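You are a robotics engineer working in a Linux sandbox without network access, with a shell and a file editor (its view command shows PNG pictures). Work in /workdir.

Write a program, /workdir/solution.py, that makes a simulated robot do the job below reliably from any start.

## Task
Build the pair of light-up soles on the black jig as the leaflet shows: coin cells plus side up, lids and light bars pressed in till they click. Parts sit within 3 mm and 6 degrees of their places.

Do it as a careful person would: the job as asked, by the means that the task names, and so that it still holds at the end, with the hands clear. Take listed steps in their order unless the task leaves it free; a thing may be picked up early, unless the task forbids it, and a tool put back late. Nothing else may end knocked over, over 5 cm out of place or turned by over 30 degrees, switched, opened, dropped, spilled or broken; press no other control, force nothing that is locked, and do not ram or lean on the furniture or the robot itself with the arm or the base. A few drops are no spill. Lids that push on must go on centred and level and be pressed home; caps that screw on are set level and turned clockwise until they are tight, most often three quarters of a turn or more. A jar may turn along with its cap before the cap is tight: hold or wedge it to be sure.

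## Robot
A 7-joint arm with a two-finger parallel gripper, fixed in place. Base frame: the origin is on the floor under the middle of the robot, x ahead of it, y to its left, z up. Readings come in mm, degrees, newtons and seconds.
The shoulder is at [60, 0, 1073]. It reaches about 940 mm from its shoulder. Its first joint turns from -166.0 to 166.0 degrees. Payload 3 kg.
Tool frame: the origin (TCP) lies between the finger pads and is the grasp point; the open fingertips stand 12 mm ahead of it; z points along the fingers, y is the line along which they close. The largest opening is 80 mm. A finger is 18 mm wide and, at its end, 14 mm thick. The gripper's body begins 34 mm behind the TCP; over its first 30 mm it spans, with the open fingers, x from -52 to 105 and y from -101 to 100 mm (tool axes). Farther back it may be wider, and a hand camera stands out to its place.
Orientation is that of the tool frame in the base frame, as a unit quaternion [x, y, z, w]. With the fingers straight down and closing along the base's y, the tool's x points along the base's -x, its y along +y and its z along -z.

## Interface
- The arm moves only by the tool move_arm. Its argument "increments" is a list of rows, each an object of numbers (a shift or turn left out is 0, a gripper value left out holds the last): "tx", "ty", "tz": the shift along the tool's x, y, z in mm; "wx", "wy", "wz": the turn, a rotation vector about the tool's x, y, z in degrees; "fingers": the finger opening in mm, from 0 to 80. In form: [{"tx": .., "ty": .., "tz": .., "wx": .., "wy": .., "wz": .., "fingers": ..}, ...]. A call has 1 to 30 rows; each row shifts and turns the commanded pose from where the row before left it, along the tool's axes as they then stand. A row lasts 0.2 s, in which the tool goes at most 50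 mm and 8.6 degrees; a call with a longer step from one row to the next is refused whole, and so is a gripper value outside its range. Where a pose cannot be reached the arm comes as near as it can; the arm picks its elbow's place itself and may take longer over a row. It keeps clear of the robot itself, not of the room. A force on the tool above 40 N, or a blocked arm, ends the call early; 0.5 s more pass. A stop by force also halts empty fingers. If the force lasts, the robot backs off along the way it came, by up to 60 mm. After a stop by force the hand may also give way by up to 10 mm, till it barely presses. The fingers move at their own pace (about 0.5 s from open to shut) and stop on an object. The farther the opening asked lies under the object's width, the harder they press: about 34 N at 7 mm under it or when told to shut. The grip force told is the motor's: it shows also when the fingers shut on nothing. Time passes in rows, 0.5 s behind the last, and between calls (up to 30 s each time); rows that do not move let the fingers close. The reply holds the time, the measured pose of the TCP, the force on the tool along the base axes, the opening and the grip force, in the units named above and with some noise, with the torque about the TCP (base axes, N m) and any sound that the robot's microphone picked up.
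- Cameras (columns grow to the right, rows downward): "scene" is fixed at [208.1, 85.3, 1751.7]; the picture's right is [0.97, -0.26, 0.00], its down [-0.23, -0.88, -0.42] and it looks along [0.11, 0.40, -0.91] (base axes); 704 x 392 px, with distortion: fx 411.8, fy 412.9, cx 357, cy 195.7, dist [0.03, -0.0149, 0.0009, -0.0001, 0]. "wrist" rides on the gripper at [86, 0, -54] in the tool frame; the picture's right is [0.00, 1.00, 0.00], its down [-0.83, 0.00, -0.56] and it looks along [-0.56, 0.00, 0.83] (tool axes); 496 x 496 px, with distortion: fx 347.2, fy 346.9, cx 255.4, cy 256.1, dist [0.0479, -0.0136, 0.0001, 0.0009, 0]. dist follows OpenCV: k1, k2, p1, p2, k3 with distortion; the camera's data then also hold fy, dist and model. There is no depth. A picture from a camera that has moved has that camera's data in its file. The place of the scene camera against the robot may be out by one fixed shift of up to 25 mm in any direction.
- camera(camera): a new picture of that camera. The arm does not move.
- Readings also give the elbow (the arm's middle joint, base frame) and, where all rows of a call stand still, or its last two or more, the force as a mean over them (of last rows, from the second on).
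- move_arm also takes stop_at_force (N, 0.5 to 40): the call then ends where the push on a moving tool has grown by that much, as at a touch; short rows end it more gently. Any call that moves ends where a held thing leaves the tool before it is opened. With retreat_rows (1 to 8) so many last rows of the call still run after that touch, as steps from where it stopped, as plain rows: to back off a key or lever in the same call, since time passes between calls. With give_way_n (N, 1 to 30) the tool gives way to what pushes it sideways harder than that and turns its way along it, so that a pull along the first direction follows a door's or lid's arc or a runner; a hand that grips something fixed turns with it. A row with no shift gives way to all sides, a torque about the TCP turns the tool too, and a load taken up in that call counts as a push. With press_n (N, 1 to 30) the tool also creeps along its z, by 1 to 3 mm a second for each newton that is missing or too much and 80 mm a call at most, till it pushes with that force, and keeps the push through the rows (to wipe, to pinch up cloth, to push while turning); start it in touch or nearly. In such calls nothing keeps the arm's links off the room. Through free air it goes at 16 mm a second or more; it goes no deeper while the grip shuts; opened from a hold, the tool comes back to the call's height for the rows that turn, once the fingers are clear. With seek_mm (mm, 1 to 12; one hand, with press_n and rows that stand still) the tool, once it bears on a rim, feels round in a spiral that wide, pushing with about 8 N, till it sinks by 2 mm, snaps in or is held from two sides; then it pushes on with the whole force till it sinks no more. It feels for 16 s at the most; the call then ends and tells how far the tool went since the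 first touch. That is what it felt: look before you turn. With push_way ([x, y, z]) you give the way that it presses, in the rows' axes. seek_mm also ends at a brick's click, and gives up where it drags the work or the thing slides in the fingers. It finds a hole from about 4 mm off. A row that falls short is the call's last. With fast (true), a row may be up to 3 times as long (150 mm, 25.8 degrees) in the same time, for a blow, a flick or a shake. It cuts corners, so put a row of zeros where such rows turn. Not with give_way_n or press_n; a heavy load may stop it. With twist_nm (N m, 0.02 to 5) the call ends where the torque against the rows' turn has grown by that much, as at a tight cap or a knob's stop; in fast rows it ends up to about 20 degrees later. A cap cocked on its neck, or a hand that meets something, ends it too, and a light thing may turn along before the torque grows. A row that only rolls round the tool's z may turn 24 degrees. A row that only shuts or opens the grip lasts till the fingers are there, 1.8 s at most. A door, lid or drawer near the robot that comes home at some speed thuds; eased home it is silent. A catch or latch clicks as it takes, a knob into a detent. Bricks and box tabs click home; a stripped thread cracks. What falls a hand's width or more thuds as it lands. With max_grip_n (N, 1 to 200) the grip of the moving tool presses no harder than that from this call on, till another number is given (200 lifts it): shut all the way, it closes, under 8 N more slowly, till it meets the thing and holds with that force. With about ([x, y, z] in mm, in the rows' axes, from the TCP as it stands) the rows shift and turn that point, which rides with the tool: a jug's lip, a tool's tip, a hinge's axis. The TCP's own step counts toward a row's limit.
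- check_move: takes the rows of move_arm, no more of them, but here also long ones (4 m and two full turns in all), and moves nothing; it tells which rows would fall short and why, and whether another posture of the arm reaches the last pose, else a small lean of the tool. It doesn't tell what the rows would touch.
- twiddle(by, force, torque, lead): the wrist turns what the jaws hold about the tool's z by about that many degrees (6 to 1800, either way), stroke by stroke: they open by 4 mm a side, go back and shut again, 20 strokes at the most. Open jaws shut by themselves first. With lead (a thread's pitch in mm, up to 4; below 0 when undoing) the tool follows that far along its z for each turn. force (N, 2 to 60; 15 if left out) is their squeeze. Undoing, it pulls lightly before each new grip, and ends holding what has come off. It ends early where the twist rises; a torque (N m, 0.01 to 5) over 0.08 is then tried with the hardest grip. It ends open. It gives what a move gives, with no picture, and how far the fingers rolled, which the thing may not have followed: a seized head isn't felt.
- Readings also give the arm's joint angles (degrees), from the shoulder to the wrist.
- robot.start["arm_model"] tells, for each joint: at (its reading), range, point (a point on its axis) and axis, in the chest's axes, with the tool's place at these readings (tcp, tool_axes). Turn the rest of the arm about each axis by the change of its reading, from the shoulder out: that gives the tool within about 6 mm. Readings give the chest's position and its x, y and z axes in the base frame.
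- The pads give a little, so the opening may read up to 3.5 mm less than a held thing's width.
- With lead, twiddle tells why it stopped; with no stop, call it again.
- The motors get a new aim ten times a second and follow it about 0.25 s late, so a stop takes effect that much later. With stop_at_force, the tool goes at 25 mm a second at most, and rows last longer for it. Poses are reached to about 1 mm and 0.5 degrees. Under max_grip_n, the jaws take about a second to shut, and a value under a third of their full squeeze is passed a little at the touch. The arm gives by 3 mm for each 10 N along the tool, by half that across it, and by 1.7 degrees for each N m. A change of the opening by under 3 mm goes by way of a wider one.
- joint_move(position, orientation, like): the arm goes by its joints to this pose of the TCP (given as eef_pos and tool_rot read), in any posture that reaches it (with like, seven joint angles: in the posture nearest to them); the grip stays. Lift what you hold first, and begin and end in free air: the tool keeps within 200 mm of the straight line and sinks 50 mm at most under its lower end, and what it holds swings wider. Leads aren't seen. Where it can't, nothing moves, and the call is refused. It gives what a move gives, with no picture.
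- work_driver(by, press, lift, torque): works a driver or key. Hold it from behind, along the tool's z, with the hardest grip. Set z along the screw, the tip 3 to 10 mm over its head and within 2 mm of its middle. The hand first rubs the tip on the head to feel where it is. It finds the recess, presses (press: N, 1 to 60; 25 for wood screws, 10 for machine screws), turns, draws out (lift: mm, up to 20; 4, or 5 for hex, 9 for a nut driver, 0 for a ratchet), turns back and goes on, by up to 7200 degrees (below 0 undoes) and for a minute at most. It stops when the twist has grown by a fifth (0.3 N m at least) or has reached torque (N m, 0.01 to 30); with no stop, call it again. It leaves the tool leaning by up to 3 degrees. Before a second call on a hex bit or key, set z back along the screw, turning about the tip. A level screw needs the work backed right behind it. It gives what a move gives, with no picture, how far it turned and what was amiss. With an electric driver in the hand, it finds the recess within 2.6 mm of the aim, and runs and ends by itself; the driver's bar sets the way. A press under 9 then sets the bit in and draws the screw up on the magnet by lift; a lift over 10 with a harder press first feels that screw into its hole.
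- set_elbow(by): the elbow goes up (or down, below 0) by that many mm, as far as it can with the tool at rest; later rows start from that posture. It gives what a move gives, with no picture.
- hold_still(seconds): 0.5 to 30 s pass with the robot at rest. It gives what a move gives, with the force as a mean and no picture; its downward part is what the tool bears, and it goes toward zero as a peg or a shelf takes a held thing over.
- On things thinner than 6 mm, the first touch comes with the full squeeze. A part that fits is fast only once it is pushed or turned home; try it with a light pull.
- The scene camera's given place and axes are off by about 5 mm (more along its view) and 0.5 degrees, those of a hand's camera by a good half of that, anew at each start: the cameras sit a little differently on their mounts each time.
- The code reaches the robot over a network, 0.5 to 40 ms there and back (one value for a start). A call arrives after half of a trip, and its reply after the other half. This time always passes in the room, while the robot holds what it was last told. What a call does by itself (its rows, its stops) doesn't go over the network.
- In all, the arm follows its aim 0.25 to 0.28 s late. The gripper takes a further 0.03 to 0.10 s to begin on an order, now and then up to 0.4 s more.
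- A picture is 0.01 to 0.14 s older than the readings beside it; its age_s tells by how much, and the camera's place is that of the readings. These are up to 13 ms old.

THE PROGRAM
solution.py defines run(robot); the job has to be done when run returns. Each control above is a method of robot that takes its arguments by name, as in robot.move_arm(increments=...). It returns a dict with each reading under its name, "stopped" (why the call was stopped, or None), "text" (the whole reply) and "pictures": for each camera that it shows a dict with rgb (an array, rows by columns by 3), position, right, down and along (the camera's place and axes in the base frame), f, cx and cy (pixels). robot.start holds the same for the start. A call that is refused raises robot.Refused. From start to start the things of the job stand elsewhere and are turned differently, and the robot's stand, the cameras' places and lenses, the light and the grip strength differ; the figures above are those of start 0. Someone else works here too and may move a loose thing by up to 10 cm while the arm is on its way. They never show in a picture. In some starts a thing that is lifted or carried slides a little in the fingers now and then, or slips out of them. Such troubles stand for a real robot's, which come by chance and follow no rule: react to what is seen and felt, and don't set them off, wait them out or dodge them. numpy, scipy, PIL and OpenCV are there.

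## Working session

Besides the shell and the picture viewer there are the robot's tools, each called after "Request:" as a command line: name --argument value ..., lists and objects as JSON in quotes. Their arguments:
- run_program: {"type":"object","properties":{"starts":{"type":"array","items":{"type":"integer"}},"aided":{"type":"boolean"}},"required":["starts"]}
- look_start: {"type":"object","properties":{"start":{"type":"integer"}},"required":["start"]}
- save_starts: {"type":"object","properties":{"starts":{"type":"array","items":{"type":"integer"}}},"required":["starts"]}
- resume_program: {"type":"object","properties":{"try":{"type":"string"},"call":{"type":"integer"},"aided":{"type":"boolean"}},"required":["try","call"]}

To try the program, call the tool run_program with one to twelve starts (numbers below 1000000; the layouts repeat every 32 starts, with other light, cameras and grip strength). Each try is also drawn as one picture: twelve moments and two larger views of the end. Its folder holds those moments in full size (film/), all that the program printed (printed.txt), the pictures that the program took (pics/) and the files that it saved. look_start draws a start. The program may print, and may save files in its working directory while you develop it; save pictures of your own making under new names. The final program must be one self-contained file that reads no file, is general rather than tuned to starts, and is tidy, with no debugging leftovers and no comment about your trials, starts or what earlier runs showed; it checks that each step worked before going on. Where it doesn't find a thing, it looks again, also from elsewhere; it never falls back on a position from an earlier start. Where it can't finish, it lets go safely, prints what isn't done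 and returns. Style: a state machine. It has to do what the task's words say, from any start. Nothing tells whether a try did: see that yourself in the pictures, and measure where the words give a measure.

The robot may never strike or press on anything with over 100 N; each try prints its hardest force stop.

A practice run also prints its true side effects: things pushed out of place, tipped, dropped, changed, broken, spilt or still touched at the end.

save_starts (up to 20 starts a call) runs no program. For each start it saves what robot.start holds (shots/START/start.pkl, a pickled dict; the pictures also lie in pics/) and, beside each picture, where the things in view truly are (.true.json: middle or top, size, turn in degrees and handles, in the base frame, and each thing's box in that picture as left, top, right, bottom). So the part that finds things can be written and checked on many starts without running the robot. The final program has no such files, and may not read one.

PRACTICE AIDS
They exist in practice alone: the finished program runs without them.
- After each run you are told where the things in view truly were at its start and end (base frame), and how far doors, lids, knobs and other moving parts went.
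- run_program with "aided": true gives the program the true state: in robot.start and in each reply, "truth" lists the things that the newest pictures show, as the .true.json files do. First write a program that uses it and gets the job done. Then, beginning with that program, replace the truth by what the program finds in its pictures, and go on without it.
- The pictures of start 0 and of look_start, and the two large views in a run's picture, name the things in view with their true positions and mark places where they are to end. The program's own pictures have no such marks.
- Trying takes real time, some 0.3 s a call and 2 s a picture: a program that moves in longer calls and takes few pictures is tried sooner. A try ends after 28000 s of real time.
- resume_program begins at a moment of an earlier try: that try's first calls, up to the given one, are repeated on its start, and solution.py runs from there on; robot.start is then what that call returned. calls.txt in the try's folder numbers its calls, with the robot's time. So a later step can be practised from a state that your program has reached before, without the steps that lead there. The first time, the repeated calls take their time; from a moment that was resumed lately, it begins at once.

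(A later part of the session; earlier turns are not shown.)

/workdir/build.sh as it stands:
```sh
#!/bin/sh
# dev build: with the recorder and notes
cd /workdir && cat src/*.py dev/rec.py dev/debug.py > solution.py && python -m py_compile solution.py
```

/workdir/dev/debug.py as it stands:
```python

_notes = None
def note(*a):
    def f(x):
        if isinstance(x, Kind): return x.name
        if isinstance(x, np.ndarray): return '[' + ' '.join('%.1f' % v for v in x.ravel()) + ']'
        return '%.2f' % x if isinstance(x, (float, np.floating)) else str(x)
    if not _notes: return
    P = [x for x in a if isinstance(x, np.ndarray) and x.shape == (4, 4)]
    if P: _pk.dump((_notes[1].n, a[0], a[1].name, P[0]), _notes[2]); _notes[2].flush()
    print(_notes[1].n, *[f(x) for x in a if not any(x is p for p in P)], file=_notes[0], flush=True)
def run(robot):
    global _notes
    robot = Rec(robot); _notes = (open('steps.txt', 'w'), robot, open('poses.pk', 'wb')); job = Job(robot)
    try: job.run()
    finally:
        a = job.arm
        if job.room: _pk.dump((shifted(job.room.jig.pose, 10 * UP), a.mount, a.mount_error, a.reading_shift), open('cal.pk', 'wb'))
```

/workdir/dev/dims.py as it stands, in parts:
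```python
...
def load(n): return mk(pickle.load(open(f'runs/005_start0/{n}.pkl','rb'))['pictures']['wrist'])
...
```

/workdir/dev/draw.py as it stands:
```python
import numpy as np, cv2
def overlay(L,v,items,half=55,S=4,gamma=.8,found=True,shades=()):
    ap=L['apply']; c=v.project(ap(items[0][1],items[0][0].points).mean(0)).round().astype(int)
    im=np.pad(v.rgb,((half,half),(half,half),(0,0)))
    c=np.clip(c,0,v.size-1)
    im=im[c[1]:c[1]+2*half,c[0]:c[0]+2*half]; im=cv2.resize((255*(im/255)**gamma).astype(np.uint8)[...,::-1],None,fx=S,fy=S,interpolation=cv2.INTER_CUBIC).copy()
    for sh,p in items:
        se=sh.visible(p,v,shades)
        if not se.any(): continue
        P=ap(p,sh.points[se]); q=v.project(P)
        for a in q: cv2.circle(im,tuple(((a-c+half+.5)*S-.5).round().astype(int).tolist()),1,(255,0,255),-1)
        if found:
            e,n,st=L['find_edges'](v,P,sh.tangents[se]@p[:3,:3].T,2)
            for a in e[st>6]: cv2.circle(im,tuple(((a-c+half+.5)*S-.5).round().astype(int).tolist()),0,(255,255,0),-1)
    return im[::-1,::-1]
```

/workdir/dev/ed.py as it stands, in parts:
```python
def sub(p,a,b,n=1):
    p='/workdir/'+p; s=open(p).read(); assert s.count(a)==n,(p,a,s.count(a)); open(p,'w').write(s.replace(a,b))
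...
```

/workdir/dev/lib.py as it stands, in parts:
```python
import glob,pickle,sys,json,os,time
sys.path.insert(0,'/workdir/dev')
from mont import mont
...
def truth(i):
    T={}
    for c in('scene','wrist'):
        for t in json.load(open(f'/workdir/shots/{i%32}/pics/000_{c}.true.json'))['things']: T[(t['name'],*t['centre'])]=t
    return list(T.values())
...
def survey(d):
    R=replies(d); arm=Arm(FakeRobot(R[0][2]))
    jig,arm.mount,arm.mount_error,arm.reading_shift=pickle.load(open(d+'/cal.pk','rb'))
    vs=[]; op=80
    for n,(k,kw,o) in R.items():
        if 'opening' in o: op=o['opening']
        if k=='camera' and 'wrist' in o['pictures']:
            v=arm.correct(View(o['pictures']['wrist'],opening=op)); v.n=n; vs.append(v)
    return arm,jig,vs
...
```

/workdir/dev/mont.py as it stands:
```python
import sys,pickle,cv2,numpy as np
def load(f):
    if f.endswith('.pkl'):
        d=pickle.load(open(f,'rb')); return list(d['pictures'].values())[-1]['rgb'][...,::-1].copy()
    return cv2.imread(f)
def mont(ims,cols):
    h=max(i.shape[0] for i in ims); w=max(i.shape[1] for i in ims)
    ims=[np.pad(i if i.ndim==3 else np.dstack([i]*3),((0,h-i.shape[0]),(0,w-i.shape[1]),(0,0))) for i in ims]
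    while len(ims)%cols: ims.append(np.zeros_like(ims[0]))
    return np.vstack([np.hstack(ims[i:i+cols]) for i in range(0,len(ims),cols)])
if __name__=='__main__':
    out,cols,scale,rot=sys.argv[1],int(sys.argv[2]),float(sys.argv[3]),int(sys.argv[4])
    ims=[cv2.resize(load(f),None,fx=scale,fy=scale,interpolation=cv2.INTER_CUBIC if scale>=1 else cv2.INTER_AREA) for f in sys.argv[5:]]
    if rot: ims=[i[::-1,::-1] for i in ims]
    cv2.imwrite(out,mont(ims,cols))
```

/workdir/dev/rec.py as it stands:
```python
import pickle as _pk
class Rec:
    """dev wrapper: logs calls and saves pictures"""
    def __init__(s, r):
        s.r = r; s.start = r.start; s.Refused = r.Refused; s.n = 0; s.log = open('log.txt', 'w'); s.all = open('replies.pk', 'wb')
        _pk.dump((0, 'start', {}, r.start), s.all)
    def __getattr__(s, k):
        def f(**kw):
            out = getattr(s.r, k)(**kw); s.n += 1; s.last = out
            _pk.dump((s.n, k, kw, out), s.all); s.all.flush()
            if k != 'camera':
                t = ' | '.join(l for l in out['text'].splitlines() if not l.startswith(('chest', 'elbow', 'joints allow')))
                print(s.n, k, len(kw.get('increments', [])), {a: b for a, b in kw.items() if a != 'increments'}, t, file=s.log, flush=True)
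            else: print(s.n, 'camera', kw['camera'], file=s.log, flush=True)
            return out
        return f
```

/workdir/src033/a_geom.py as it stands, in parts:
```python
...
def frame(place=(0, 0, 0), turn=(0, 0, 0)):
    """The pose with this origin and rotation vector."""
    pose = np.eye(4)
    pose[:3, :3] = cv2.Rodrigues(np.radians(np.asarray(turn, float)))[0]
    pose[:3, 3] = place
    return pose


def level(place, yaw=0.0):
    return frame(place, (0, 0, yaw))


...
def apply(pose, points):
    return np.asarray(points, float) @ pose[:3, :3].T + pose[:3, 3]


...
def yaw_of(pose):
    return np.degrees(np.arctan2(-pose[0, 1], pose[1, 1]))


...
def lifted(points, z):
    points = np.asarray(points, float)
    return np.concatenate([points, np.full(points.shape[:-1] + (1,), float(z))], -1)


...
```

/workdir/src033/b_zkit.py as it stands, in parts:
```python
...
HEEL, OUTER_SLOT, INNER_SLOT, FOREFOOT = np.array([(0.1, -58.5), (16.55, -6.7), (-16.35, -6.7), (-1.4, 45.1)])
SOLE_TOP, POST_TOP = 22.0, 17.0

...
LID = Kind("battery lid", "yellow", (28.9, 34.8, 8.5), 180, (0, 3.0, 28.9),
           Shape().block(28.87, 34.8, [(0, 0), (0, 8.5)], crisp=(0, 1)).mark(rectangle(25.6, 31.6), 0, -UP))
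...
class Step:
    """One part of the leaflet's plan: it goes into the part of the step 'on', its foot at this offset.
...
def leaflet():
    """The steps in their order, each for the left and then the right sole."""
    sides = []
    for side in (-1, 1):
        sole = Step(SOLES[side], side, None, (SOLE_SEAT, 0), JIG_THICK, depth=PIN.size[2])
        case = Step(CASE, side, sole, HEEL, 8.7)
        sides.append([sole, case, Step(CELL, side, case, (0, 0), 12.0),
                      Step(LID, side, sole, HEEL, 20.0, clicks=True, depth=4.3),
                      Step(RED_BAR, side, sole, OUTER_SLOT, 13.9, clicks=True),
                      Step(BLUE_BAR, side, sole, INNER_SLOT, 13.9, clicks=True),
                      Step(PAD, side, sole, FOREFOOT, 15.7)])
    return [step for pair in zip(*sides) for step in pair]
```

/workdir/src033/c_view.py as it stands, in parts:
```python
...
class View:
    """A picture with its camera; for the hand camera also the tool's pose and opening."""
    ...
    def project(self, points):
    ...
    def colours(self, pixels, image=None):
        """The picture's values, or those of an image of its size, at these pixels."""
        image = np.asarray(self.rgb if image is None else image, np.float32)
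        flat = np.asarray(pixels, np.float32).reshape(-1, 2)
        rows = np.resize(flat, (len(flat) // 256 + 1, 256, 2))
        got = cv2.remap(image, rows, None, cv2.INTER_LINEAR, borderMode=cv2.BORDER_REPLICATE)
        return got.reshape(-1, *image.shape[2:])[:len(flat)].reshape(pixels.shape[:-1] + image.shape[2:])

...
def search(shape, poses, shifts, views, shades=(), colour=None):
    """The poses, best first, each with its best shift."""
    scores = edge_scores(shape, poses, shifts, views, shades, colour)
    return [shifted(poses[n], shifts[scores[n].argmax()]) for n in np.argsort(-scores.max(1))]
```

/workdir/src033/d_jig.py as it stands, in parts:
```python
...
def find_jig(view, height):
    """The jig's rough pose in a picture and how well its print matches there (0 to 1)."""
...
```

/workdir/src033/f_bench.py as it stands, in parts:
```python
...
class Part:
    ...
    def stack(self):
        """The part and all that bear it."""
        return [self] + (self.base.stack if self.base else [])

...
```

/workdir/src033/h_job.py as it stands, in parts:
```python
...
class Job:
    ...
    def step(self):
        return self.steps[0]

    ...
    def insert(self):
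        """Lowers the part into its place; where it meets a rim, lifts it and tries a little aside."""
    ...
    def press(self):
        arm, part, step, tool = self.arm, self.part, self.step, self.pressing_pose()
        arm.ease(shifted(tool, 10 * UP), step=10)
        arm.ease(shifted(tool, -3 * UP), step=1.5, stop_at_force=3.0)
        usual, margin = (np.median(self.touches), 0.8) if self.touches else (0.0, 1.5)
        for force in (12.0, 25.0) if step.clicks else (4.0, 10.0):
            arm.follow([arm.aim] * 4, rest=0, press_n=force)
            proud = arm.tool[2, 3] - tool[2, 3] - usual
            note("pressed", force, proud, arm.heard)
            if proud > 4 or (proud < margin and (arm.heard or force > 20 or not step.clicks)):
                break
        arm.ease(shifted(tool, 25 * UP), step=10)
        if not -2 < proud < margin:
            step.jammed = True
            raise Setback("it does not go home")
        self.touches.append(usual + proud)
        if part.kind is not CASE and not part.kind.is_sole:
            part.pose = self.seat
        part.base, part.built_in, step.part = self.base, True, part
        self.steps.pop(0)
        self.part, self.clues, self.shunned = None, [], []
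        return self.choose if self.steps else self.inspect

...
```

View /workdir/pics/a.png

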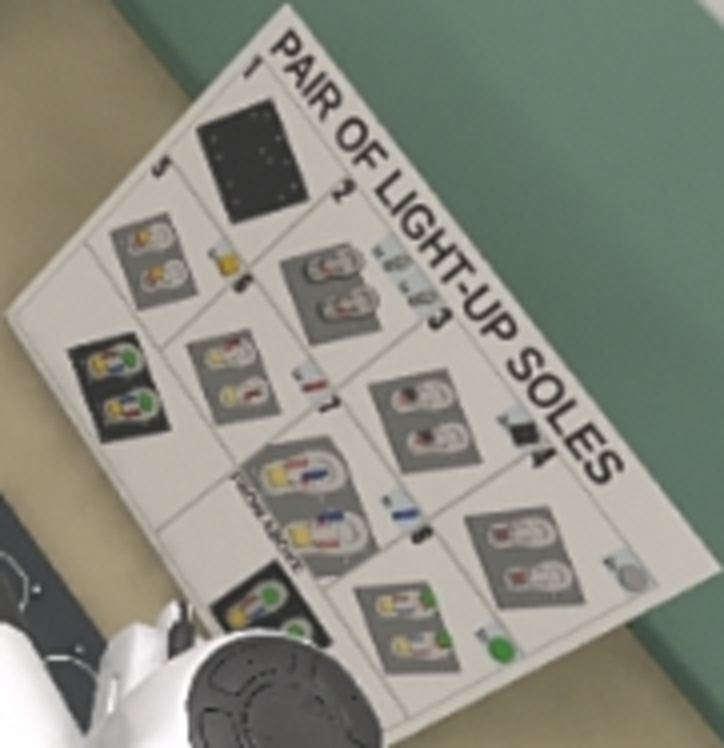

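```bash
cd /workdir && cat > /tmp/t9.py <<'E'
import sys; sys.path.insert(0,'/workdir/dev')
from lib import *
ims=[]
for i in range(32):
    T=[t for t in truth(i) if 'light-up sole leaflet' in t['name']]
    st=pickle.load(open(f'/workdir/shots/{i}/start.pkl','rb')); v=View(st['pictures']['scene'])
    jig,s=find_jig(v,750)
    if s<.3: continue
    # plane leaning back behind the jig
    c=np.array(T[0]['centre']) if T else apply(jig,(20,280,123))
    yaw=yaw_of(jig)
    P=level(c,yaw)@frame(turn=(65,0,0))
    xs,ys=np.arange(-190,190,1.5),np.arange(40,-150,-1.5)
    im=v.colours(v.project(apply(P,lifted(np.stack(np.meshgrid(xs,ys),-1),0)))).astype(np.uint8)
    h=cv2.cvtColor(im,cv2.COLOR_RGB2HSV).astype(float); h[...,1]=np.clip(h[...,1]*1.6,0,255)
    ims.append(cv2.putText(cv2.cvtColor(h.astype(np.uint8),cv2.COLOR_HSV2BGR),str(i),(2,12),0,.45,(0,0,255)))
print(len(ims))
while len(ims)%5: ims.append(ims[0]*0)
cv2.imwrite('/workdir/pics/a.png',cv2.resize(np.vstack([np.hstack(ims[i:i+5]) for i in range(0,len(ims),5)]),None,fx=1.4,fy=1.4))
E
python /tmp/t9.py
```

```text
30
```

View /workdir/pics/a.png

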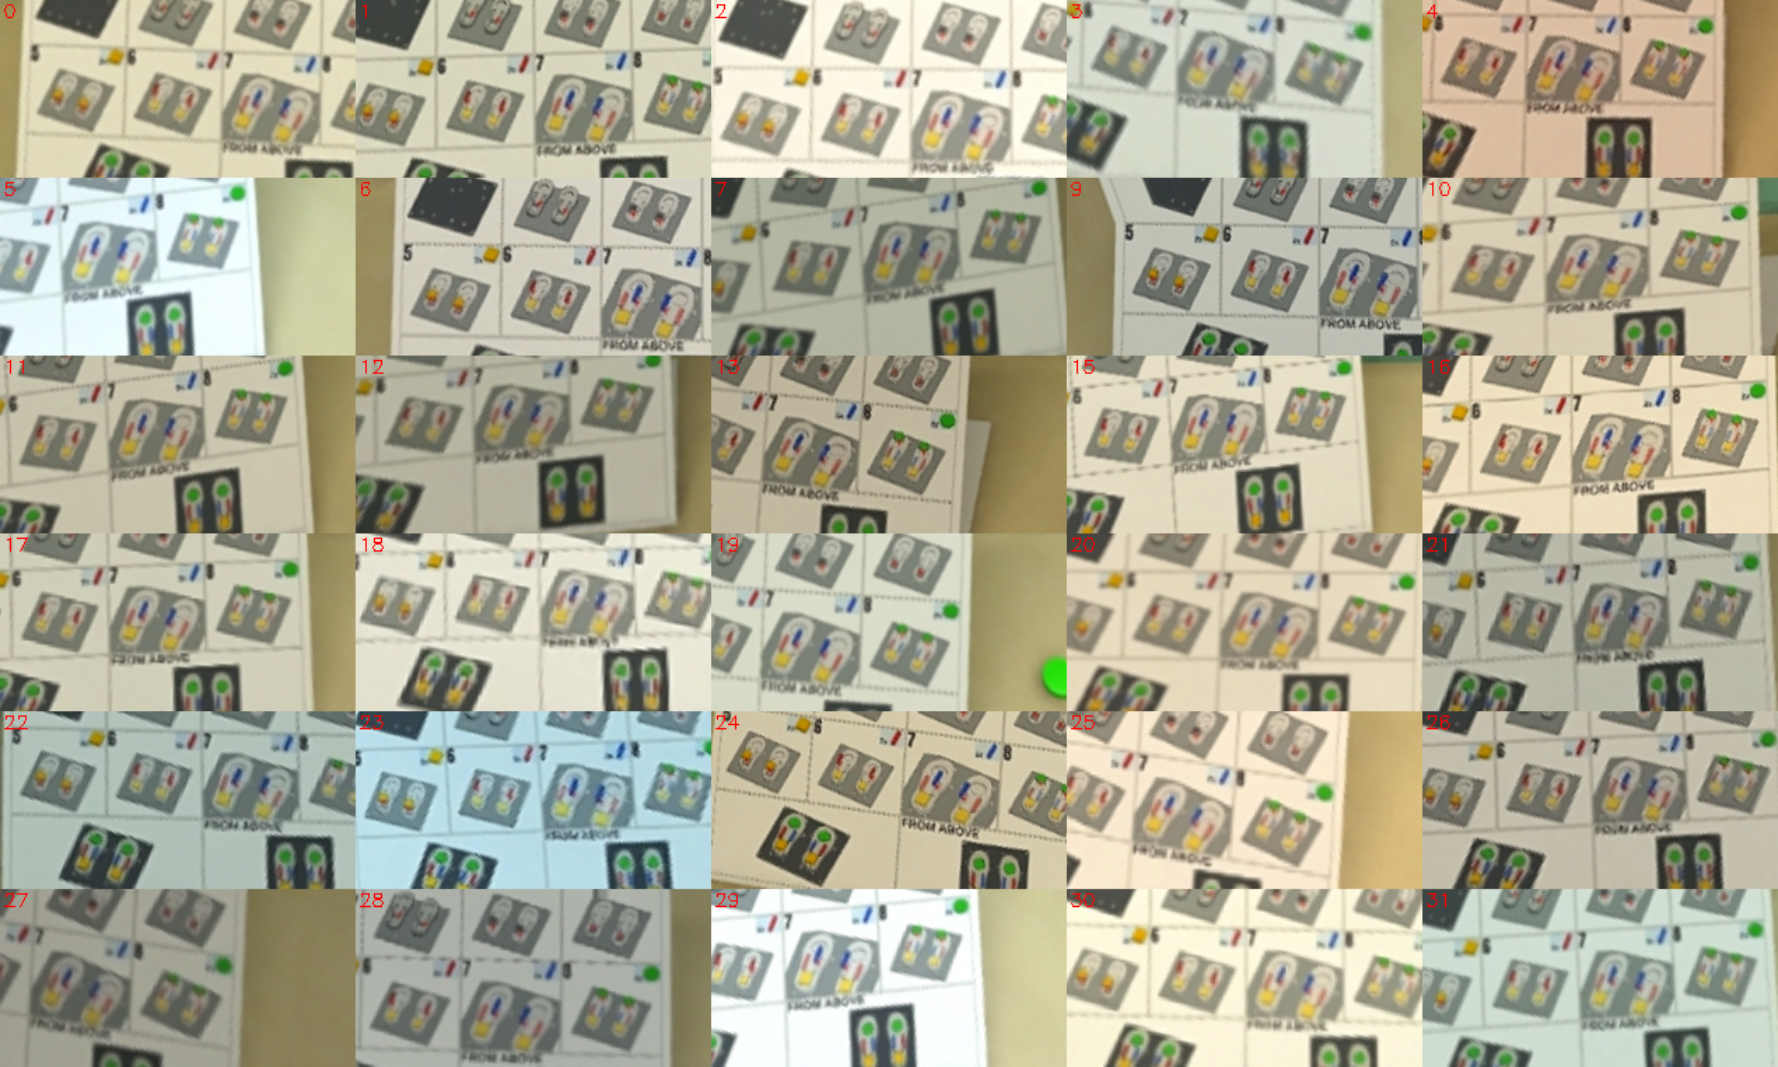

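```bash
cd /workdir && cat > /tmp/t10.py <<'E'
import glob,re,numpy as np
for kind in ('battery lid',):
  for d in sorted(glob.glob('runs/03[23]_*')+glob.glob('runs/021_*')):
    cur=None; out=''
    for l in open(d+'/steps.txt'):
        w=l.split()
        if w[1]=='==': 
            cur=kind in l
            if cur: out+=' |'
        elif cur and w[1]=='down':
            m=re.search(r'\[(.*?)\] left (\S+) (\w+) \[.*\] ?(\w*)',l); out+=' (%s %s%s)'%(m[1],m[3][0],'*' if m[4] else '')
    print(d[-3:],out)
E
python /tmp/t10.py | cut -c1-170; sed -n '/coin cell in the left/,/set down/p' runs/033_start162/steps.txt | head -6 | cut -c1-140;  sed -n '/blue light bar in the right/,/set down/p' runs/033_start167/steps.txt | head -6| cut -c1-140
```

```text
106  | (-0.0 0.1 1.0 F) | | (0.2 0.5 0.9 F)
128  | (0.1 0.2 1.3 F) | (-0.2 -0.2 -0.1 T*)
129  | (-0.2 0.4 1.1 F) | (-0.3 0.0 -0.5 F*)
130  | (0.1 0.4 0.3 F*) | (0.2 0.1 0.2 F*)
131  | (0.2 -0.3 1.7 T) (-0.2 0.6 0.7 F) | (-0.0 -0.7 1.2 F)
132  | (0.3 0.1 0.8 F) | (0.1 -0.0 1.6 F)
133  | (0.0 0.1 0.4 F*) | (-0.2 0.2 1.0 F)
t94  | (0.1 -0.1 0.7 F*) | (0.1 0.4 1.3 T)
152  | (0.0 0.6 0.0 F*) | (0.3 0.1 -0.4 F*)
153  | (-0.1 0.2 0.9 F*) | (-0.1 0.3 1.1 F)
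154  | (-0.3 -0.3 -0.1 F*) | (0.7 0.0 1.6 T*)
155  | (0.3 0.5 1.3 F) (0.1 1.2 2.3 T) (0.3 -0.1 0.2 F*) | (-0.0 0.1 0.8 F)
156  | (0.4 0.4 -0.1 F*) | (0.5 0.1 -0.2 F*)
157  | (-0.0 0.2 0.8 F) | | (0.3 0.2 4.2 T) (0.3 0.5 0.8 F)
158  | (0.1 0.1 1.7 T) (0.5 0.5 1.0 F) | (-0.1 0.1 0.8 F)
159  | (0.6 0.4 0.5 F*) | (0.1 0.0 2.1 T) (0.1 0.7 0.1 F*)
160  | (-0.0 -0.1 4.2 T) (0.3 0.7 1.3 F) | (-0.2 -0.0 0.5 F*)
161  | (-0.1 0.1 0.7 F) | (0.3 -0.2 0.8 F)
162  | (0.2 0.1 1.0 F) | (0.0 0.2 -0.0 F*)
163  | (0.0 0.4 -0.1 F*) | (-0.5 -0.1 1.8 T) (0.1 0.5 1.0 F)
164  | (-0.3 -0.0 1.2 F) | (-0.1 -0.0 1.6 T) (0.1 0.5 -0.0 T*)
165  | (-0.1 0.3 -0.1 F*) | (-0.2 -0.2 1.1 F)
166  | (0.3 -0.0 0.9 F) | (0.5 -0.2 4.4 T) (0.2 0.6 1.0 F)
167  | (0.0 0.9 4.2 T) (-0.2 0.1 1.6 T) (0.2 -0.7 2.2 T) (-1.0 0.2 4.5 T) (0.6 -0.1 0.1 F*) | (-0.1 0.6 0.1 F*)
143 == coin cell in the left sole [192.2 833.8 756.9] pitch 24.00 twist 31.75 width 20
145 track coin cell 0.91 [-0.4 -0.1] 0.00
148 at [-0.5 -0.0 0.1]
150 gripped coin cell 18.20 0.83 [0.1 -0.0 -1.2]
151 !! set down [202.0 677.8 755.3] 23.21
161 == coin cell in the left sole [202.0 673.7 740.2] pitch 0.00 twist 13.81 width 20
350 == blue light bar in the right sole [92.9 689.0 740.3] pitch 16.00 twist 71.34 width 43.70
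352 track blue light bar 1.00 [-0.1 0.3] 0.04
355 at [0.4 0.3 1.0]
357 gripped blue light bar 43.10 0.94 [-0.7 0.0 -0.6]
358 !! set down [123.8 667.2 758.2] 15.98
368 == blue light bar in the right sole [122.9 670.1 740.5] pitch 0.00 twist 90.15 width 8.90
```

```bash
cd /workdir && python - <<'E'
import sys; sys.path.insert(0,'/workdir/dev')
from ed import *
p='src/b_zkit.py'
sub(p,'''SOLE_TOP, POST_TOP''','''LID_SEAT = (0.1, -58.25)
SOLE_TOP, POST_TOP''')
sub(p,'Step(LID, side, sole, HEEL,','Step(LID, side, sole, LID_SEAT,')
sub('src/h_job.py','''        self.touches.append(usual + proud)
''','''        if step.clicks and not arm.heard:
            print(f"{step.name}: it is pressed down to its depth, but no click was heard")
        self.touches.append(usual + proud)
''')
E
sh final.sh; python dev/lint.py; awk 'length>120{print FNR": "$0}' solution.py; grep -n -i -E "note\(|pickle|open\(|debug|trial|truth|\bstarts?\b.*[0-9]{2}|earlier run" solution.py | cut -c1-140; echo ---; grep -n "#" solution.py | cut -c1-150; head -3 runs/033_start164/calls.txt | cut -c1-200; grep -c snap runs/033_start164/calls.txt
```

```text
unused edge_scores row
unused edge_scores row
unused edge_scores row
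undefined [] 2032 lines
910:    def arc(self, start, end, step=45.0):
927:    def line(start, end, step=45.0):
1207:                z = min(max(start[2, 3], goal[2, 3]) + rise, self.table + 420)
---
17:# ---------------------------------------------------------------- geometry
18:# Lengths are in mm, angles in degrees; a pose is a 4 x 4 matrix.
115:# ---------------------------------------------------------------- shapes
210:# ---------------------------------------------------------------- the kit
211:# A part's frame lies in the middle of its foot, y along its length (a sole's toe is ahead).
212:# The jig's frame lies in the middle of its top face.
233:# Strokes of the letters L and R and of the caption, with their widths.
344:# ---------------------------------------------------------------- pictures
346:PROFILE_STEP = 0.25  # pixels between the samples across an edge
347:EDGE_FLOOR = 6.0  # the least steepness that counts as an edge
473:    # The camera blurs hue more than brightness, so a change of hue counts double.
548:# ---------------------------------------------------------------- the jig and the hand camera's mount
641:# ---------------------------------------------------------------- finding parts
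718:        # The shaded walls of an empty pocket look black too, except from above.
781:    # The outline says little about which face is up, so the best pose is also tried rolled over.
808:# ---------------------------------------------------------------- the arm
1010:# ---------------------------------------------------------------- room to move
1065:        # Large things behind the jig are leaflets, which lean back from their front edge.
1125:SAFE_HEIGHT = 290.0  # over the table, for as long as there is no map of it
1235:# ---------------------------------------------------------------- grasps
1378:        # The part may be let go short of level, by half the lean that would topple it.
1402:            # A part on its side is set upright by a grasp that leans toward its top.
1443:# ---------------------------------------------------------------- the job
1447:# Where to try, one after the other, a part that meets the rim of its place.
1450:# Ways of looking, as (turn, slant, distance).
1505:    # ---- the step in hand
1524:    # ---- moving and looking
1631:    # ---- states: getting to know the table
1694:    # ---- states: one step of the leaflet
1735:        # The fingers centre and square the part, and may squeeze it up a little.
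1749:            # It only needs shifting, and a lid that has caught its case must not draw it out.
1784:            # The fingertips stop short of a deep pocket's rim, and the part drops the rest of the way.
1896:    # ---- states: when something has gone amiss
1973:                # A spot that nothing bears is most likely something farther off, and a black one may be the jig.
1980:            # Their colours do not set them off from the jig.
1 1.1 s move_arm
2 2.1 s move_arm
3 5.1 s move_arm
0
```

Request:
run_program --starts '[168,169,170,171,172,173,174,175]'

```text
start 168: the program ran to its end; ended at 488 s after 407 calls; force stops 0; side effects: none; picture: runs/034_start168/film.png
truly, at the start (base frame, mm): left trainer sole middle [262.0, 602.0, 751.0], turned -41.0 degrees; battery case middle [176.0, 455.0, 748.0], turned -82.0 degrees; coin cell middle [141.0, 629.0, 759.0], turned -28.0 degrees; forefoot pad middle [34.0, 527.0, 746.0], turned -64.0 degrees; right trainer sole middle [508.0, 316.0, 751.0], turned -42.0 degrees; battery case middle [323.0, 283.0, 748.0], turned 11.0 degrees; coin cell middle [556.0, 242.0, 759.0], turned -66.0 degrees; forefoot pad middle [446.0, 178.0, 746.0], turned -107.0 degrees; light bar middle [221.0, 343.0, 746.0], turned 63.0 degrees; light bar middle [290.0, 755.0, 746.0], turned -25.0 degrees; light bar middle [299.0, 231.0, 746.0], turned -99.0 degrees; light bar middle [633.0, 336.0, 746.0], turned -87.0 degrees; battery lid middle [454.0, 98.0, 744.0], turned -116.0 degrees; parts board middle [556.0, 242.0, 748.0], turned -66.0 degrees; parts board middle [141.0, 629.0, 748.0], turned -28.0 degrees; light-up sole leaflet middle [569.0, 665.0, 873.0], turned -49.0 degrees
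truly, at the end (base frame, mm): left trainer sole middle [342.0, 493.0, 761.0], turned -45.0 degrees; battery case middle [301.0, 451.0, 767.0], turned -44.0 degrees; forefoot pad middle [375.0, 523.0, 772.0], turned -138.0 degrees; right trainer sole middle [416.0, 420.0, 761.0], turned -46.0 degrees; battery case middle [375.0, 379.0, 767.0], turned -46.0 degrees; forefoot pad middle [447.0, 453.0, 772.0], turned -103.0 degrees; light bar middle [326.0, 500.0, 771.0], turned -44.0 degrees; light bar middle [349.0, 476.0, 771.0], turned -45.0 degrees; battery lid middle [301.0, 451.0, 775.0], turned -44.0 degrees; light bar middle [423.0, 404.0, 771.0], turned -46.0 degrees; light bar middle [400.0, 427.0, 771.0], turned -46.0 degrees; battery lid middle [375.0, 379.0, 775.0], turned -46.0 degrees; light-up sole leaflet middle [569.0, 665.0, 873.0], turned -49.0 degrees; parts board middle [556.0, 242.0, 748.0], turned -66.0 degrees; parts board middle [141.0, 629.0, 748.0], turned -28.0 degrees; medium heel part middle [134.0, 763.0, 770.0], turned -42.0 degrees
blue light bar in the right sole: it slipped from the fingers
Both soles are built.

start 169: the program ran to its end; ended at 1087 s after 1011 calls; force stops 0; side effects: none; picture: runs/034_start169/film.png
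truly, at the start (base frame, mm): left trainer sole middle [312.0, 597.0, 751.0], turned -42.0 degrees; battery case middle [229.0, 431.0, 748.0], turned 92.0 degrees; coin cell middle [245.0, 700.0, 759.0], turned -43.0 degrees; forefoot pad middle [202.0, 607.0, 746.0], turned 10.0 degrees; right trainer sole middle [583.0, 326.0, 751.0], turned -37.0 degrees; battery case middle [388.0, 260.0, 748.0], turned -25.0 degrees; coin cell middle [681.0, 299.0, 759.0], turned -35.0 degrees; forefoot pad middle [484.0, 228.0, 746.0], turned -105.0 degrees; light bar middle [186.0, 537.0, 746.0], turned 178.0 degrees; light bar middle [148.0, 507.0, 746.0], turned 45.0 degrees; battery lid middle [76.0, 532.0, 744.0], turned 11.0 degrees; light bar middle [441.0, 179.0, 746.0], turned 133.0 degrees; light bar middle [516.0, 119.0, 746.0], turned 65.0 degrees; battery lid middle [265.0, 365.0, 744.0], turned -176.0 degrees; parts board middle [245.0, 700.0, 748.0], turned -43.0 degrees; small top block middle [43.0, 603.0, 757.0], turned -42.0 degrees
truly, at the end (base frame, mm): left trainer sole middle [414.0, 493.0, 761.0], turned -44.0 degrees; forefoot pad middle [447.0, 524.0, 772.0], turned -46.0 degrees; right trainer sole middle [487.0, 420.0, 761.0], turned -45.0 degrees; battery case middle [446.0, 378.0, 767.0], turned -45.0 degrees; forefoot pad middle [517.0, 453.0, 772.0], turned -104.0 degrees; light bar middle [398.0, 500.0, 771.0], turned 136.0 degrees; light bar middle [421.0, 477.0, 771.0], turned -44.0 degrees; battery lid middle [446.0, 378.0, 775.0], turned -45.0 degrees; light bar middle [494.0, 404.0, 771.0], turned 136.0 degrees; light bar middle [470.0, 427.0, 771.0], turned 136.0 degrees; battery lid middle [374.0, 451.0, 775.0], turned 136.0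 degrees; light-up sole leaflet middle [700.0, 570.0, 873.0], turned -46.0 degrees; parts board middle [681.0, 299.0, 748.0], turned -35.0 degrees; parts board middle [245.0, 700.0, 748.0], turned -43.0 degrees; medium heel part middle [205.0, 763.0, 770.0], turned -42.0 degrees; large top block middle [113.0, 673.0, 759.0], turned -43.0 degrees
battery lid in the left sole: it does not go home
battery lid in the left sole: it does not go home
battery lid in the left sole: it does not go home
battery lid in the left sole: it does not go home
battery lid in the left sole: it does not go home
battery lid in the left sole: it does not go home
battery lid in the left sole: it does not go home
battery lid in the left sole: it does not go home
Both soles are built.

start 170: the program ran to its end; ended at 557 s after 430 calls; force stops 1, the hardest at 40 N; side effects: none; picture: runs/034_start170/film.png
truly, at the start (base frame, mm): left trainer sole middle [327.0, 673.0, 751.0], turned -48.0 degrees; battery case middle [139.0, 681.0, 748.0], turned -28.0 degrees; coin cell middle [311.0, 785.0, 759.0], turned -30.0 degrees; forefoot pad middle [231.0, 460.0, 746.0], turned -25.0 degrees; right trainer sole middle [541.0, 286.0, 751.0], turned 43.0 degrees; battery case middle [649.0, 431.0, 748.0], turned -41.0 degrees; coin cell middle [605.0, 350.0, 759.0], turned -45.0 degrees; forefoot pad middle [737.0, 421.0, 746.0], turned -121.0 degrees; light bar middle [314.0, 406.0, 746.0], turned 13.0 degrees; light bar middle [231.0, 747.0, 746.0], turned -90.0 degrees; battery lid middle [150.0, 532.0, 744.0], turned 110.0 degrees; light bar middle [402.0, 365.0, 746.0], turned -124.0 degrees; light bar middle [536.0, 199.0, 746.0], turned -125.0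 degrees; battery lid middle [466.0, 248.0, 744.0], turned -164.0 degrees; small top block middle [43.0, 674.0, 757.0], turned -42.0 degrees; medium top block middle [-11.0, 730.0, 758.0], turned -47.0 degrees
truly, at the end (base frame, mm): left trainer sole middle [413.0, 565.0, 761.0], turned -45.0 degrees; battery case middle [372.0, 524.0, 767.0], turned -45.0 degrees; forefoot pad middle [446.0, 596.0, 772.0], turned -71.0 degrees; right trainer sole middle [486.0, 492.0, 761.0], turned -45.0 degrees; battery case middle [445.0, 451.0, 767.0], turned -46.0 degrees; forefoot pad middle [517.0, 525.0, 772.0], turned -37.0 degrees; light bar middle [397.0, 572.0, 771.0], turned -45.0 degrees; light bar middle [420.0, 548.0, 771.0], turned -45.0 degrees; battery lid middle [372.0, 524.0, 775.0], turned 135.0 degrees; light bar middle [493.0, 475.0, 771.0], turned 135.0 degrees; light bar middle [470.0, 499.0, 771.0], turned -46.0 degrees; battery lid middle [445.0, 451.0, 775.0], turned 135.0 degrees; light-up sole leaflet middle [621.0, 707.0, 873.0], turned -39.0 degrees; parts board middle [605.0, 350.0, 748.0], turned -45.0 degrees; parts board middle [311.0, 785.0, 748.0], turned -30.0 degrees; medium heel part middle [205.0, 834.0, 770.0], turned -42.0 degrees
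blue light bar in the left sole: the fingers did not get it
Both soles are built.

start 171: the program ran to its end; ended at 534 s after 432 calls; force stops 0; side effects: none; picture: runs/034_start171/film.png
truly, at the start (base frame, mm): left trainer sole middle [319.0, 665.0, 751.0], turned -41.0 degrees; battery case middle [139.0, 559.0, 748.0], turned -81.0 degrees; coin cell middle [198.0, 721.0, 759.0], turned -62.0 degrees; forefoot pad middle [172.0, 640.0, 746.0], turned -51.0 degrees; right trainer sole middle [599.0, 416.0, 751.0], turned -54.0 degrees; battery case middle [516.0, 221.0, 748.0], turned -34.0 degrees; coin cell middle [694.0, 365.0, 759.0], turned -53.0 degrees; forefoot pad middle [479.0, 327.0, 746.0], turned -32.0 degrees; light bar middle [332.0, 800.0, 746.0], turned 1.0 degrees; light bar middle [215.0, 558.0, 746.0], turned -18.0 degrees; battery lid middle [380.0, 353.0, 744.0], turned -118.0 degrees; light bar middle [484.0, 176.0, 746.0], turned -112.0 degrees; light bar middle [259.0, 496.0, 746.0], turned 73.0 degrees; battery lid middle [406.0, 292.0, 744.0], turned 140.0 degrees
truly, at the end (base frame, mm): left trainer sole middle [413.0, 564.0, 761.0], turned -45.0 degrees; battery case middle [372.0, 523.0, 767.0], turned 135.0 degrees; forefoot pad middle [518.0, 524.0, 772.0], turned -114.0 degrees; right trainer sole middle [486.0, 491.0, 761.0], turned -45.0 degrees; battery case middle [445.0, 451.0, 767.0], turned -45.0 degrees; forefoot pad middle [445.0, 595.0, 772.0], turned -51.0 degrees; light bar middle [396.0, 571.0, 771.0], turned -45.0 degrees; light bar middle [470.0, 499.0, 771.0], turned -45.0 degrees; battery lid middle [372.0, 523.0, 775.0], turned 135.0 degrees; light bar middle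 [493.0, 475.0, 771.0], turned -45.0 degrees; light bar middle [420.0, 548.0, 771.0], turned -45.0 degrees; battery lid middle [445.0, 451.0, 775.0], turned 135.0 degrees; light-up sole leaflet middle [607.0, 766.0, 873.0], turned -37.0 degrees; parts board middle [694.0, 365.0, 748.0], turned -53.0 degrees; parts board middle [198.0, 721.0, 748.0], turned -62.0 degrees; medium heel part middle [205.0, 834.0, 770.0], turned -42.0 degrees
blue light bar in the right sole: it slipped from the fingers
Both soles are built.

start 172: the program ran to its end; ended at 478 s after 403 calls; force stops 0; side effects: none; picture: runs/034_start172/film.png
truly, at the start (base frame, mm): left trainer sole middle [444.0, 416.0, 751.0], turned -42.0 degrees; battery case middle [264.0, 276.0, 748.0], turned -178.0 degrees; coin cell middle [335.0, 502.0, 759.0], turned -72.0 degrees; forefoot pad middle [508.0, 659.0, 746.0], turned -56.0 degrees; right trainer sole middle [728.0, 208.0, 751.0], turned -45.0 degrees; battery case middle [482.0, 83.0, 748.0], turned -6.0 degrees; coin cell middle [781.0, 115.0, 759.0], turned -62.0 degrees; forefoot pad middle [612.0, -64.0, 746.0], turned -135.0 degrees; light bar middle [228.0, 373.0, 746.0], turned 70.0 degrees; light bar middle [309.0, 367.0, 746.0], turned 149.0 degrees; battery lid middle [364.0, 302.0, 744.0], turned 126.0 degrees; light bar middle [859.0, 253.0, 746.0], turned -91.0 degrees; light bar middle [606.0, 106.0, 746.0], turned 111.0 degrees; battery lid middle [577.0, 39.0, 744.0], turned -73.0 degrees; small top block middle [149.0, 426.0, 757.0], turned -42.0 degrees; large top block middle [219.0, 496.0, 759.0], turned -43.0 degrees
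truly, at the end (base frame, mm): left trainer sole middle [520.0, 316.0, 761.0], turned -45.0 degrees; battery case middle [552.0, 202.0, 767.0], turned 135.0 degrees; forefoot pad middle [553.0, 347.0, 772.0], turned 11.0 degrees; right trainer sole middle [593.0, 244.0, 761.0], turned -45.0 degrees; battery case middle [479.0, 275.0, 767.0], turned -45.0 degrees; forefoot pad middle [624.0, 277.0, 772.0], turned -99.0 degrees; light bar middle [503.0, 323.0, 771.0], turned -46.0 degrees; light bar middle [577.0, 251.0, 771.0], turned 135.0 degrees; battery lid middle [479.0, 275.0, 775.0], turned 135.0 degrees; light bar middle [600.0, 227.0, 771.0], turned -45.0 degrees; light bar middle [527.0, 300.0, 771.0], turned 135.0 degrees; battery lid middle [552.0, 202.0, 775.0], turned -45.0 degrees; light-up sole leaflet middle [734.0, 519.0, 873.0], turned -39.0 degrees; parts board middle [781.0, 115.0, 748.0], turned -62.0 degrees; parts board middle [335.0, 502.0, 748.0], turned -72.0 degrees; medium heel part middle [311.0, 587.0, 770.0], turned -42.0 degrees
Both soles are built.

start 173: the program ran to its end; ended at 533 s after 430 calls; force stops 0; side effects: none; picture: runs/034_start173/film.png
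truly, at the start (base frame, mm): left trainer sole middle [222.0, 695.0, 751.0], turned -37.0 degrees; battery case middle [256.0, 425.0, 748.0], turned 26.0 degrees; coin cell middle [148.0, 804.0, 759.0], turned -43.0 degrees; forefoot pad middle [51.0, 650.0, 746.0], turned -152.0 degrees; right trainer sole middle [489.0, 445.0, 751.0], turned -47.0 degrees; battery case middle [380.0, 281.0, 748.0], turned -113.0 degrees; coin cell middle [570.0, 402.0, 759.0], turned -46.0 degrees; forefoot pad middle [284.0, 355.0, 746.0], turned 88.0 degrees; light bar middle [130.0, 483.0, 746.0], turned -124.0 degrees; light bar middle [107.0, 615.0, 746.0], turned -102.0 degrees; battery lid middle [200.0, 478.0, 744.0], turned 33.0 degrees; light bar middle [674.0, 540.0, 746.0], turned -99.0 degrees; light bar middle [503.0, 545.0, 746.0], turned 146.0 degrees; battery lid middle [515.0, 347.0, 744.0], turned 24.0 degrees; parts board middle [570.0, 402.0, 748.0], turned -46.0 degrees
truly, at the end (base frame, mm): left trainer sole middle [307.0, 600.0, 761.0], turned -45.0 degrees; battery case middle [266.0, 558.0, 767.0], turned -45.0 degrees; forefoot pad middle [412.0, 560.0, 772.0], turned 146.0 degrees; right trainer sole middle [380.0, 527.0, 761.0], turned -45.0 degrees; battery case middle [339.0, 486.0, 767.0], turned -45.0 degrees; forefoot pad middle [341.0, 631.0, 772.0], turned 57.0 degrees; light bar middle [291.0, 607.0, 771.0], turned 134.0 degrees; light bar middle [364.0, 534.0, 771.0], turned 135.0 degrees; battery lid middle [266.0, 558.0, 775.0], turned -45.0 degrees; light bar middle [387.0, 510.0, 771.0], turned -46.0 degrees; light bar middle [314.0, 583.0, 771.0], turned 134.0 degrees; battery lid middle [339.0, 486.0, 775.0], turned -45.0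 degrees; light-up sole leaflet middle [462.0, 820.0, 873.0], turned -51.0 degrees; parts board middle [570.0, 402.0, 748.0], turned -46.0 degrees; parts board middle [148.0, 804.0, 748.0], turned -43.0 degrees; medium heel part middle [99.0, 870.0, 770.0], turned -42.0 degrees
right sole: it is not where it was
blue light bar in the left sole: the fingers did not get it
Both soles are built.

start 174: the program ran to its end; ended at 687 s after 498 calls; force stops 0; side effects: none; picture: runs/034_start174/film.png
truly, at the start (base frame, mm): left trainer sole middle [180.0, 676.0, 751.0], turned -47.0 degrees; battery case middle [261.0, 342.0, 748.0], turned 102.0 degrees; coin cell middle [125.0, 798.0, 759.0], turned -44.0 degrees; forefoot pad middle [86.0, 537.0, 746.0], turned -174.0 degrees; right trainer sole middle [425.0, 421.0, 751.0], turned 122.0 degrees; battery case middle [392.0, 220.0, 748.0], turned -103.0 degrees; coin cell middle [605.0, 421.0, 759.0], turned -56.0 degrees; forefoot pad middle [447.0, 267.0, 746.0], turned 179.0 degrees; light bar middle [69.0, 702.0, 746.0], turned 12.0 degrees; light bar middle [20.0, 580.0, 746.0], turned 12.0 degrees; battery lid middle [283.0, 280.0, 744.0], turned 177.0 degrees; light bar middle [351.0, 294.0, 746.0], turned -150.0 degrees; light bar middle [141.0, 425.0, 746.0], turned -7.0 degrees; battery lid middle [352.0, 164.0, 744.0], turned 106.0 degrees; small top block middle [-98.0, 674.0, 757.0], turned -42.0 degrees; medium top block middle [-153.0, 730.0, 758.0], turned -47.0 degrees
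truly, at the end (base frame, mm): left trainer sole middle [271.0, 565.0, 761.0], turned -45.0 degrees; battery case middle [229.0, 524.0, 767.0], turned 135.0 degrees; forefoot pad middle [304.0, 596.0, 772.0], turned 133.0 degrees; right trainer sole middle [345.0, 491.0, 761.0], turned -45.0 degrees; battery case middle [303.0, 451.0, 767.0], turned -45.0 degrees; forefoot pad middle [376.0, 525.0, 772.0], turned 166.0 degrees; light bar middle [255.0, 572.0, 771.0], turned -45.0 degrees; light bar middle [329.0, 498.0, 771.0], turned -45.0 degrees; battery lid middle [229.0, 524.0, 775.0], turned 134.0 degrees; light bar middle [352.0, 475.0, 771.0], turned 135.0 degrees; light bar middle [278.0, 548.0, 771.0], turned -45.0 degrees; battery lid middle [303.0, 451.0, 775.0], turned 135.0 degrees; light-up sole leaflet middle [440.0, 740.0, 873.0], turned -47.0 degrees; parts board middle [605.0, 421.0, 748.0], turned -56.0 degrees; parts board middle [125.0, 798.0, 748.0], turned -44.0 degrees; medium heel part middle [63.0, 834.0, 770.0], turned -42.0 degrees
coin cell in the right sole: it turned in the fingers
Both soles are built.

start 175: the program ran to its end; ended at 481 s after 406 calls; force stops 0; side effects: none; picture: runs/034_start175/film.png
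truly, at the start (base frame, mm): left trainer sole middle [393.0, 660.0, 751.0], turned -50.0 degrees; battery case middle [264.0, 573.0, 748.0], turned 155.0 degrees; coin cell middle [298.0, 726.0, 759.0], turned -21.0 degrees; forefoot pad middle [233.0, 658.0, 746.0], turned 76.0 degrees; right trainer sole middle [630.0, 386.0, 751.0], turned 138.0 degrees; battery case middle [437.0, 406.0, 748.0], turned -57.0 degrees; coin cell middle [727.0, 336.0, 759.0], turned -30.0 degrees; forefoot pad middle [600.0, 225.0, 746.0], turned 14.0 degrees; light bar middle [341.0, 471.0, 746.0], turned -153.0 degrees; light bar middle [228.0, 500.0, 746.0], turned -131.0 degrees; battery lid middle [154.0, 618.0, 744.0], turned -1.0 degrees; light bar middle [632.0, 271.0, 746.0], turned 30.0 degrees; light bar middle [465.0, 328.0, 746.0], turned 131.0 degrees; battery lid middle [342.0, 379.0, 744.0], turned 108.0 degrees; parts board middle [298.0, 726.0, 748.0], turned -21.0 degrees; small top block middle [114.0, 674.0, 757.0], turned -42.0 degrees
truly, at the end (base frame, mm): left trainer sole middle [484.0, 565.0, 761.0], turned -44.0 degrees; forefoot pad middle [516.0, 596.0, 772.0], turned -7.0 degrees; right trainer sole middle [557.0, 492.0, 761.0], turned -46.0 degrees; battery case middle [443.0, 523.0, 767.0], turned -44.0 degrees; forefoot pad middle [589.0, 525.0, 772.0], turned 19.0 degrees; light bar middle [468.0, 571.0, 771.0], turned 136.0 degrees; light bar middle [541.0, 500.0, 771.0], turned 134.0 degrees; battery lid middle [515.0, 452.0, 775.0], turned -46.0 degrees; light bar middle [564.0, 476.0, 771.0], turned -46.0 degrees; light bar middle [491.0, 548.0, 771.0], turned 136.0 degrees; battery lid middle [443.0, 523.0, 775.0], turned 136.0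 degrees; light-up sole leaflet middle [678.0, 772.0, 873.0], turned -38.0 degrees; parts board middle [727.0, 336.0, 748.0], turned -30.0 degrees; parts board middle [298.0, 726.0, 748.0], turned -21.0 degrees; medium heel part middle [276.0, 834.0, 770.0], turned -42.0 degrees; large top block middle [184.0, 743.0, 759.0], turned -43.0 degrees
Both soles are built.
```

```bash
cd /workdir; cp -r src src034; cp solution.py final034.py; sh build.sh; grep -v "move_arm$\|camera$" runs/034_start170/calls.txt | cut -c1-200 | head
```

```text
33 41.6 s set_elbow
99 152.2 s set_elbow
```

Request:
run_program --starts '[169,170]' --aided true

```text
start 169: the program ran to its end; ended at 515 s after 433 calls; force stops 0; side effects: none; picture: runs/035_start169/film.png
truly, at the start (base frame, mm): left trainer sole middle [312.0, 597.0, 751.0], turned -42.0 degrees; battery case middle [229.0, 431.0, 748.0], turned 92.0 degrees; coin cell middle [245.0, 700.0, 759.0], turned -43.0 degrees; forefoot pad middle [202.0, 607.0, 746.0], turned 10.0 degrees; right trainer sole middle [583.0, 326.0, 751.0], turned -37.0 degrees; battery case middle [388.0, 260.0, 748.0], turned -25.0 degrees; coin cell middle [681.0, 299.0, 759.0], turned -35.0 degrees; forefoot pad middle [484.0, 228.0, 746.0], turned -105.0 degrees; light bar middle [186.0, 537.0, 746.0], turned 178.0 degrees; light bar middle [148.0, 507.0, 746.0], turned 45.0 degrees; battery lid middle [76.0, 532.0, 744.0], turned 11.0 degrees; light bar middle [441.0, 179.0, 746.0], turned 133.0 degrees; light bar middle [516.0, 119.0, 746.0], turned 65.0 degrees; battery lid middle [265.0, 365.0, 744.0], turned -176.0 degrees; parts board middle [245.0, 700.0, 748.0], turned -43.0 degrees; small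 top block middle [43.0, 603.0, 757.0], turned -42.0 degrees
truly, at the end (base frame, mm): left trainer sole middle [414.0, 494.0, 761.0], turned -45.0 degrees; battery case middle [372.0, 452.0, 767.0], turned 135.0 degrees; forefoot pad middle [446.0, 524.0, 772.0], turned -48.0 degrees; right trainer sole middle [487.0, 420.0, 761.0], turned -45.0 degrees; battery case middle [446.0, 379.0, 767.0], turned -45.0 degrees; forefoot pad middle [517.0, 453.0, 772.0], turned -113.0 degrees; light bar middle [397.0, 501.0, 771.0], turned 135.0 degrees; light bar middle [421.0, 477.0, 771.0], turned -45.0 degrees; battery lid middle [446.0, 379.0, 775.0], turned -45.0 degrees; light bar middle [494.0, 404.0, 771.0], turned 135.0 degrees; light bar middle [470.0, 427.0, 771.0], turned 135.0 degrees; battery lid middle [372.0, 452.0, 775.0], turned 135.0 degrees; light-up sole leaflet middle [700.0, 570.0, 873.0], turned -46.0 degrees; parts board middle [681.0, 299.0, 748.0], turned -35.0 degrees; parts board middle [245.0, 700.0, 748.0], turned -43.0 degrees; medium heel part middle [205.0, 763.0, 770.0], turned -42.0 degrees
left sole: the hand met something on its way down
Both soles are built.

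start 170: the program ran to its end; ended at 585 s after 460 calls; force stops 0; side effects: none; picture: runs/035_start170/film.png
truly, at the start (base frame, mm): left trainer sole middle [327.0, 673.0, 751.0], turned -48.0 degrees; battery case middle [139.0, 681.0, 748.0], turned -28.0 degrees; coin cell middle [311.0, 785.0, 759.0], turned -30.0 degrees; forefoot pad middle [231.0, 460.0, 746.0], turned -25.0 degrees; right trainer sole middle [541.0, 286.0, 751.0], turned 43.0 degrees; battery case middle [649.0, 431.0, 748.0], turned -41.0 degrees; coin cell middle [605.0, 350.0, 759.0], turned -45.0 degrees; forefoot pad middle [737.0, 421.0, 746.0], turned -121.0 degrees; light bar middle [314.0, 406.0, 746.0], turned 13.0 degrees; light bar middle [231.0, 747.0, 746.0], turned -90.0 degrees; battery lid middle [150.0, 532.0, 744.0], turned 110.0 degrees; light bar middle [402.0, 365.0, 746.0], turned -124.0 degrees; light bar middle [536.0, 199.0, 746.0], turned -125.0 degrees; battery lid middle [466.0, 248.0, 744.0], turned -164.0 degrees; small top block middle [43.0, 674.0, 757.0], turned -42.0 degrees; medium top block middle [-11.0, 730.0, 758.0], turned -47.0 degrees
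truly, at the end (base frame, mm): left trainer sole middle [413.0, 565.0, 761.0], turned -45.0 degrees; battery case middle [372.0, 524.0, 767.0], turned -45.0 degrees; forefoot pad middle [447.0, 596.0, 772.0], turned -71.0 degrees; right trainer sole middle [487.0, 491.0, 761.0], turned -45.0 degrees; battery case middle [445.0, 451.0, 767.0], turned -45.0 degrees; forefoot pad middle [518.0, 524.0, 772.0], turned -19.0 degrees; light bar middle [397.0, 572.0, 771.0], turned -45.0 degrees; light bar middle [420.0, 548.0, 771.0], turned 135.0 degrees; battery lid middle [372.0, 524.0, 775.0], turned 135.0 degrees; light bar middle [494.0, 475.0, 771.0], turned 135.0 degrees; light bar middle [471.0, 499.0, 771.0], turned -46.0 degrees; battery lid middle [445.0, 451.0, 775.0], turned 136.0 degrees; light-up sole leaflet middle [621.0, 707.0, 873.0], turned -39.0 degrees; parts board middle [605.0, 350.0, 748.0], turned -45.0 degrees; parts board middle [311.0, 785.0, 748.0], turned -30.0 degrees; medium heel part middle [205.0, 834.0, 770.0], turned -42.0 degrees
blue light bar in the right sole: it is not where it was
forefoot pad in the right sole: it slipped from the fingers
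Both soles are built.
```

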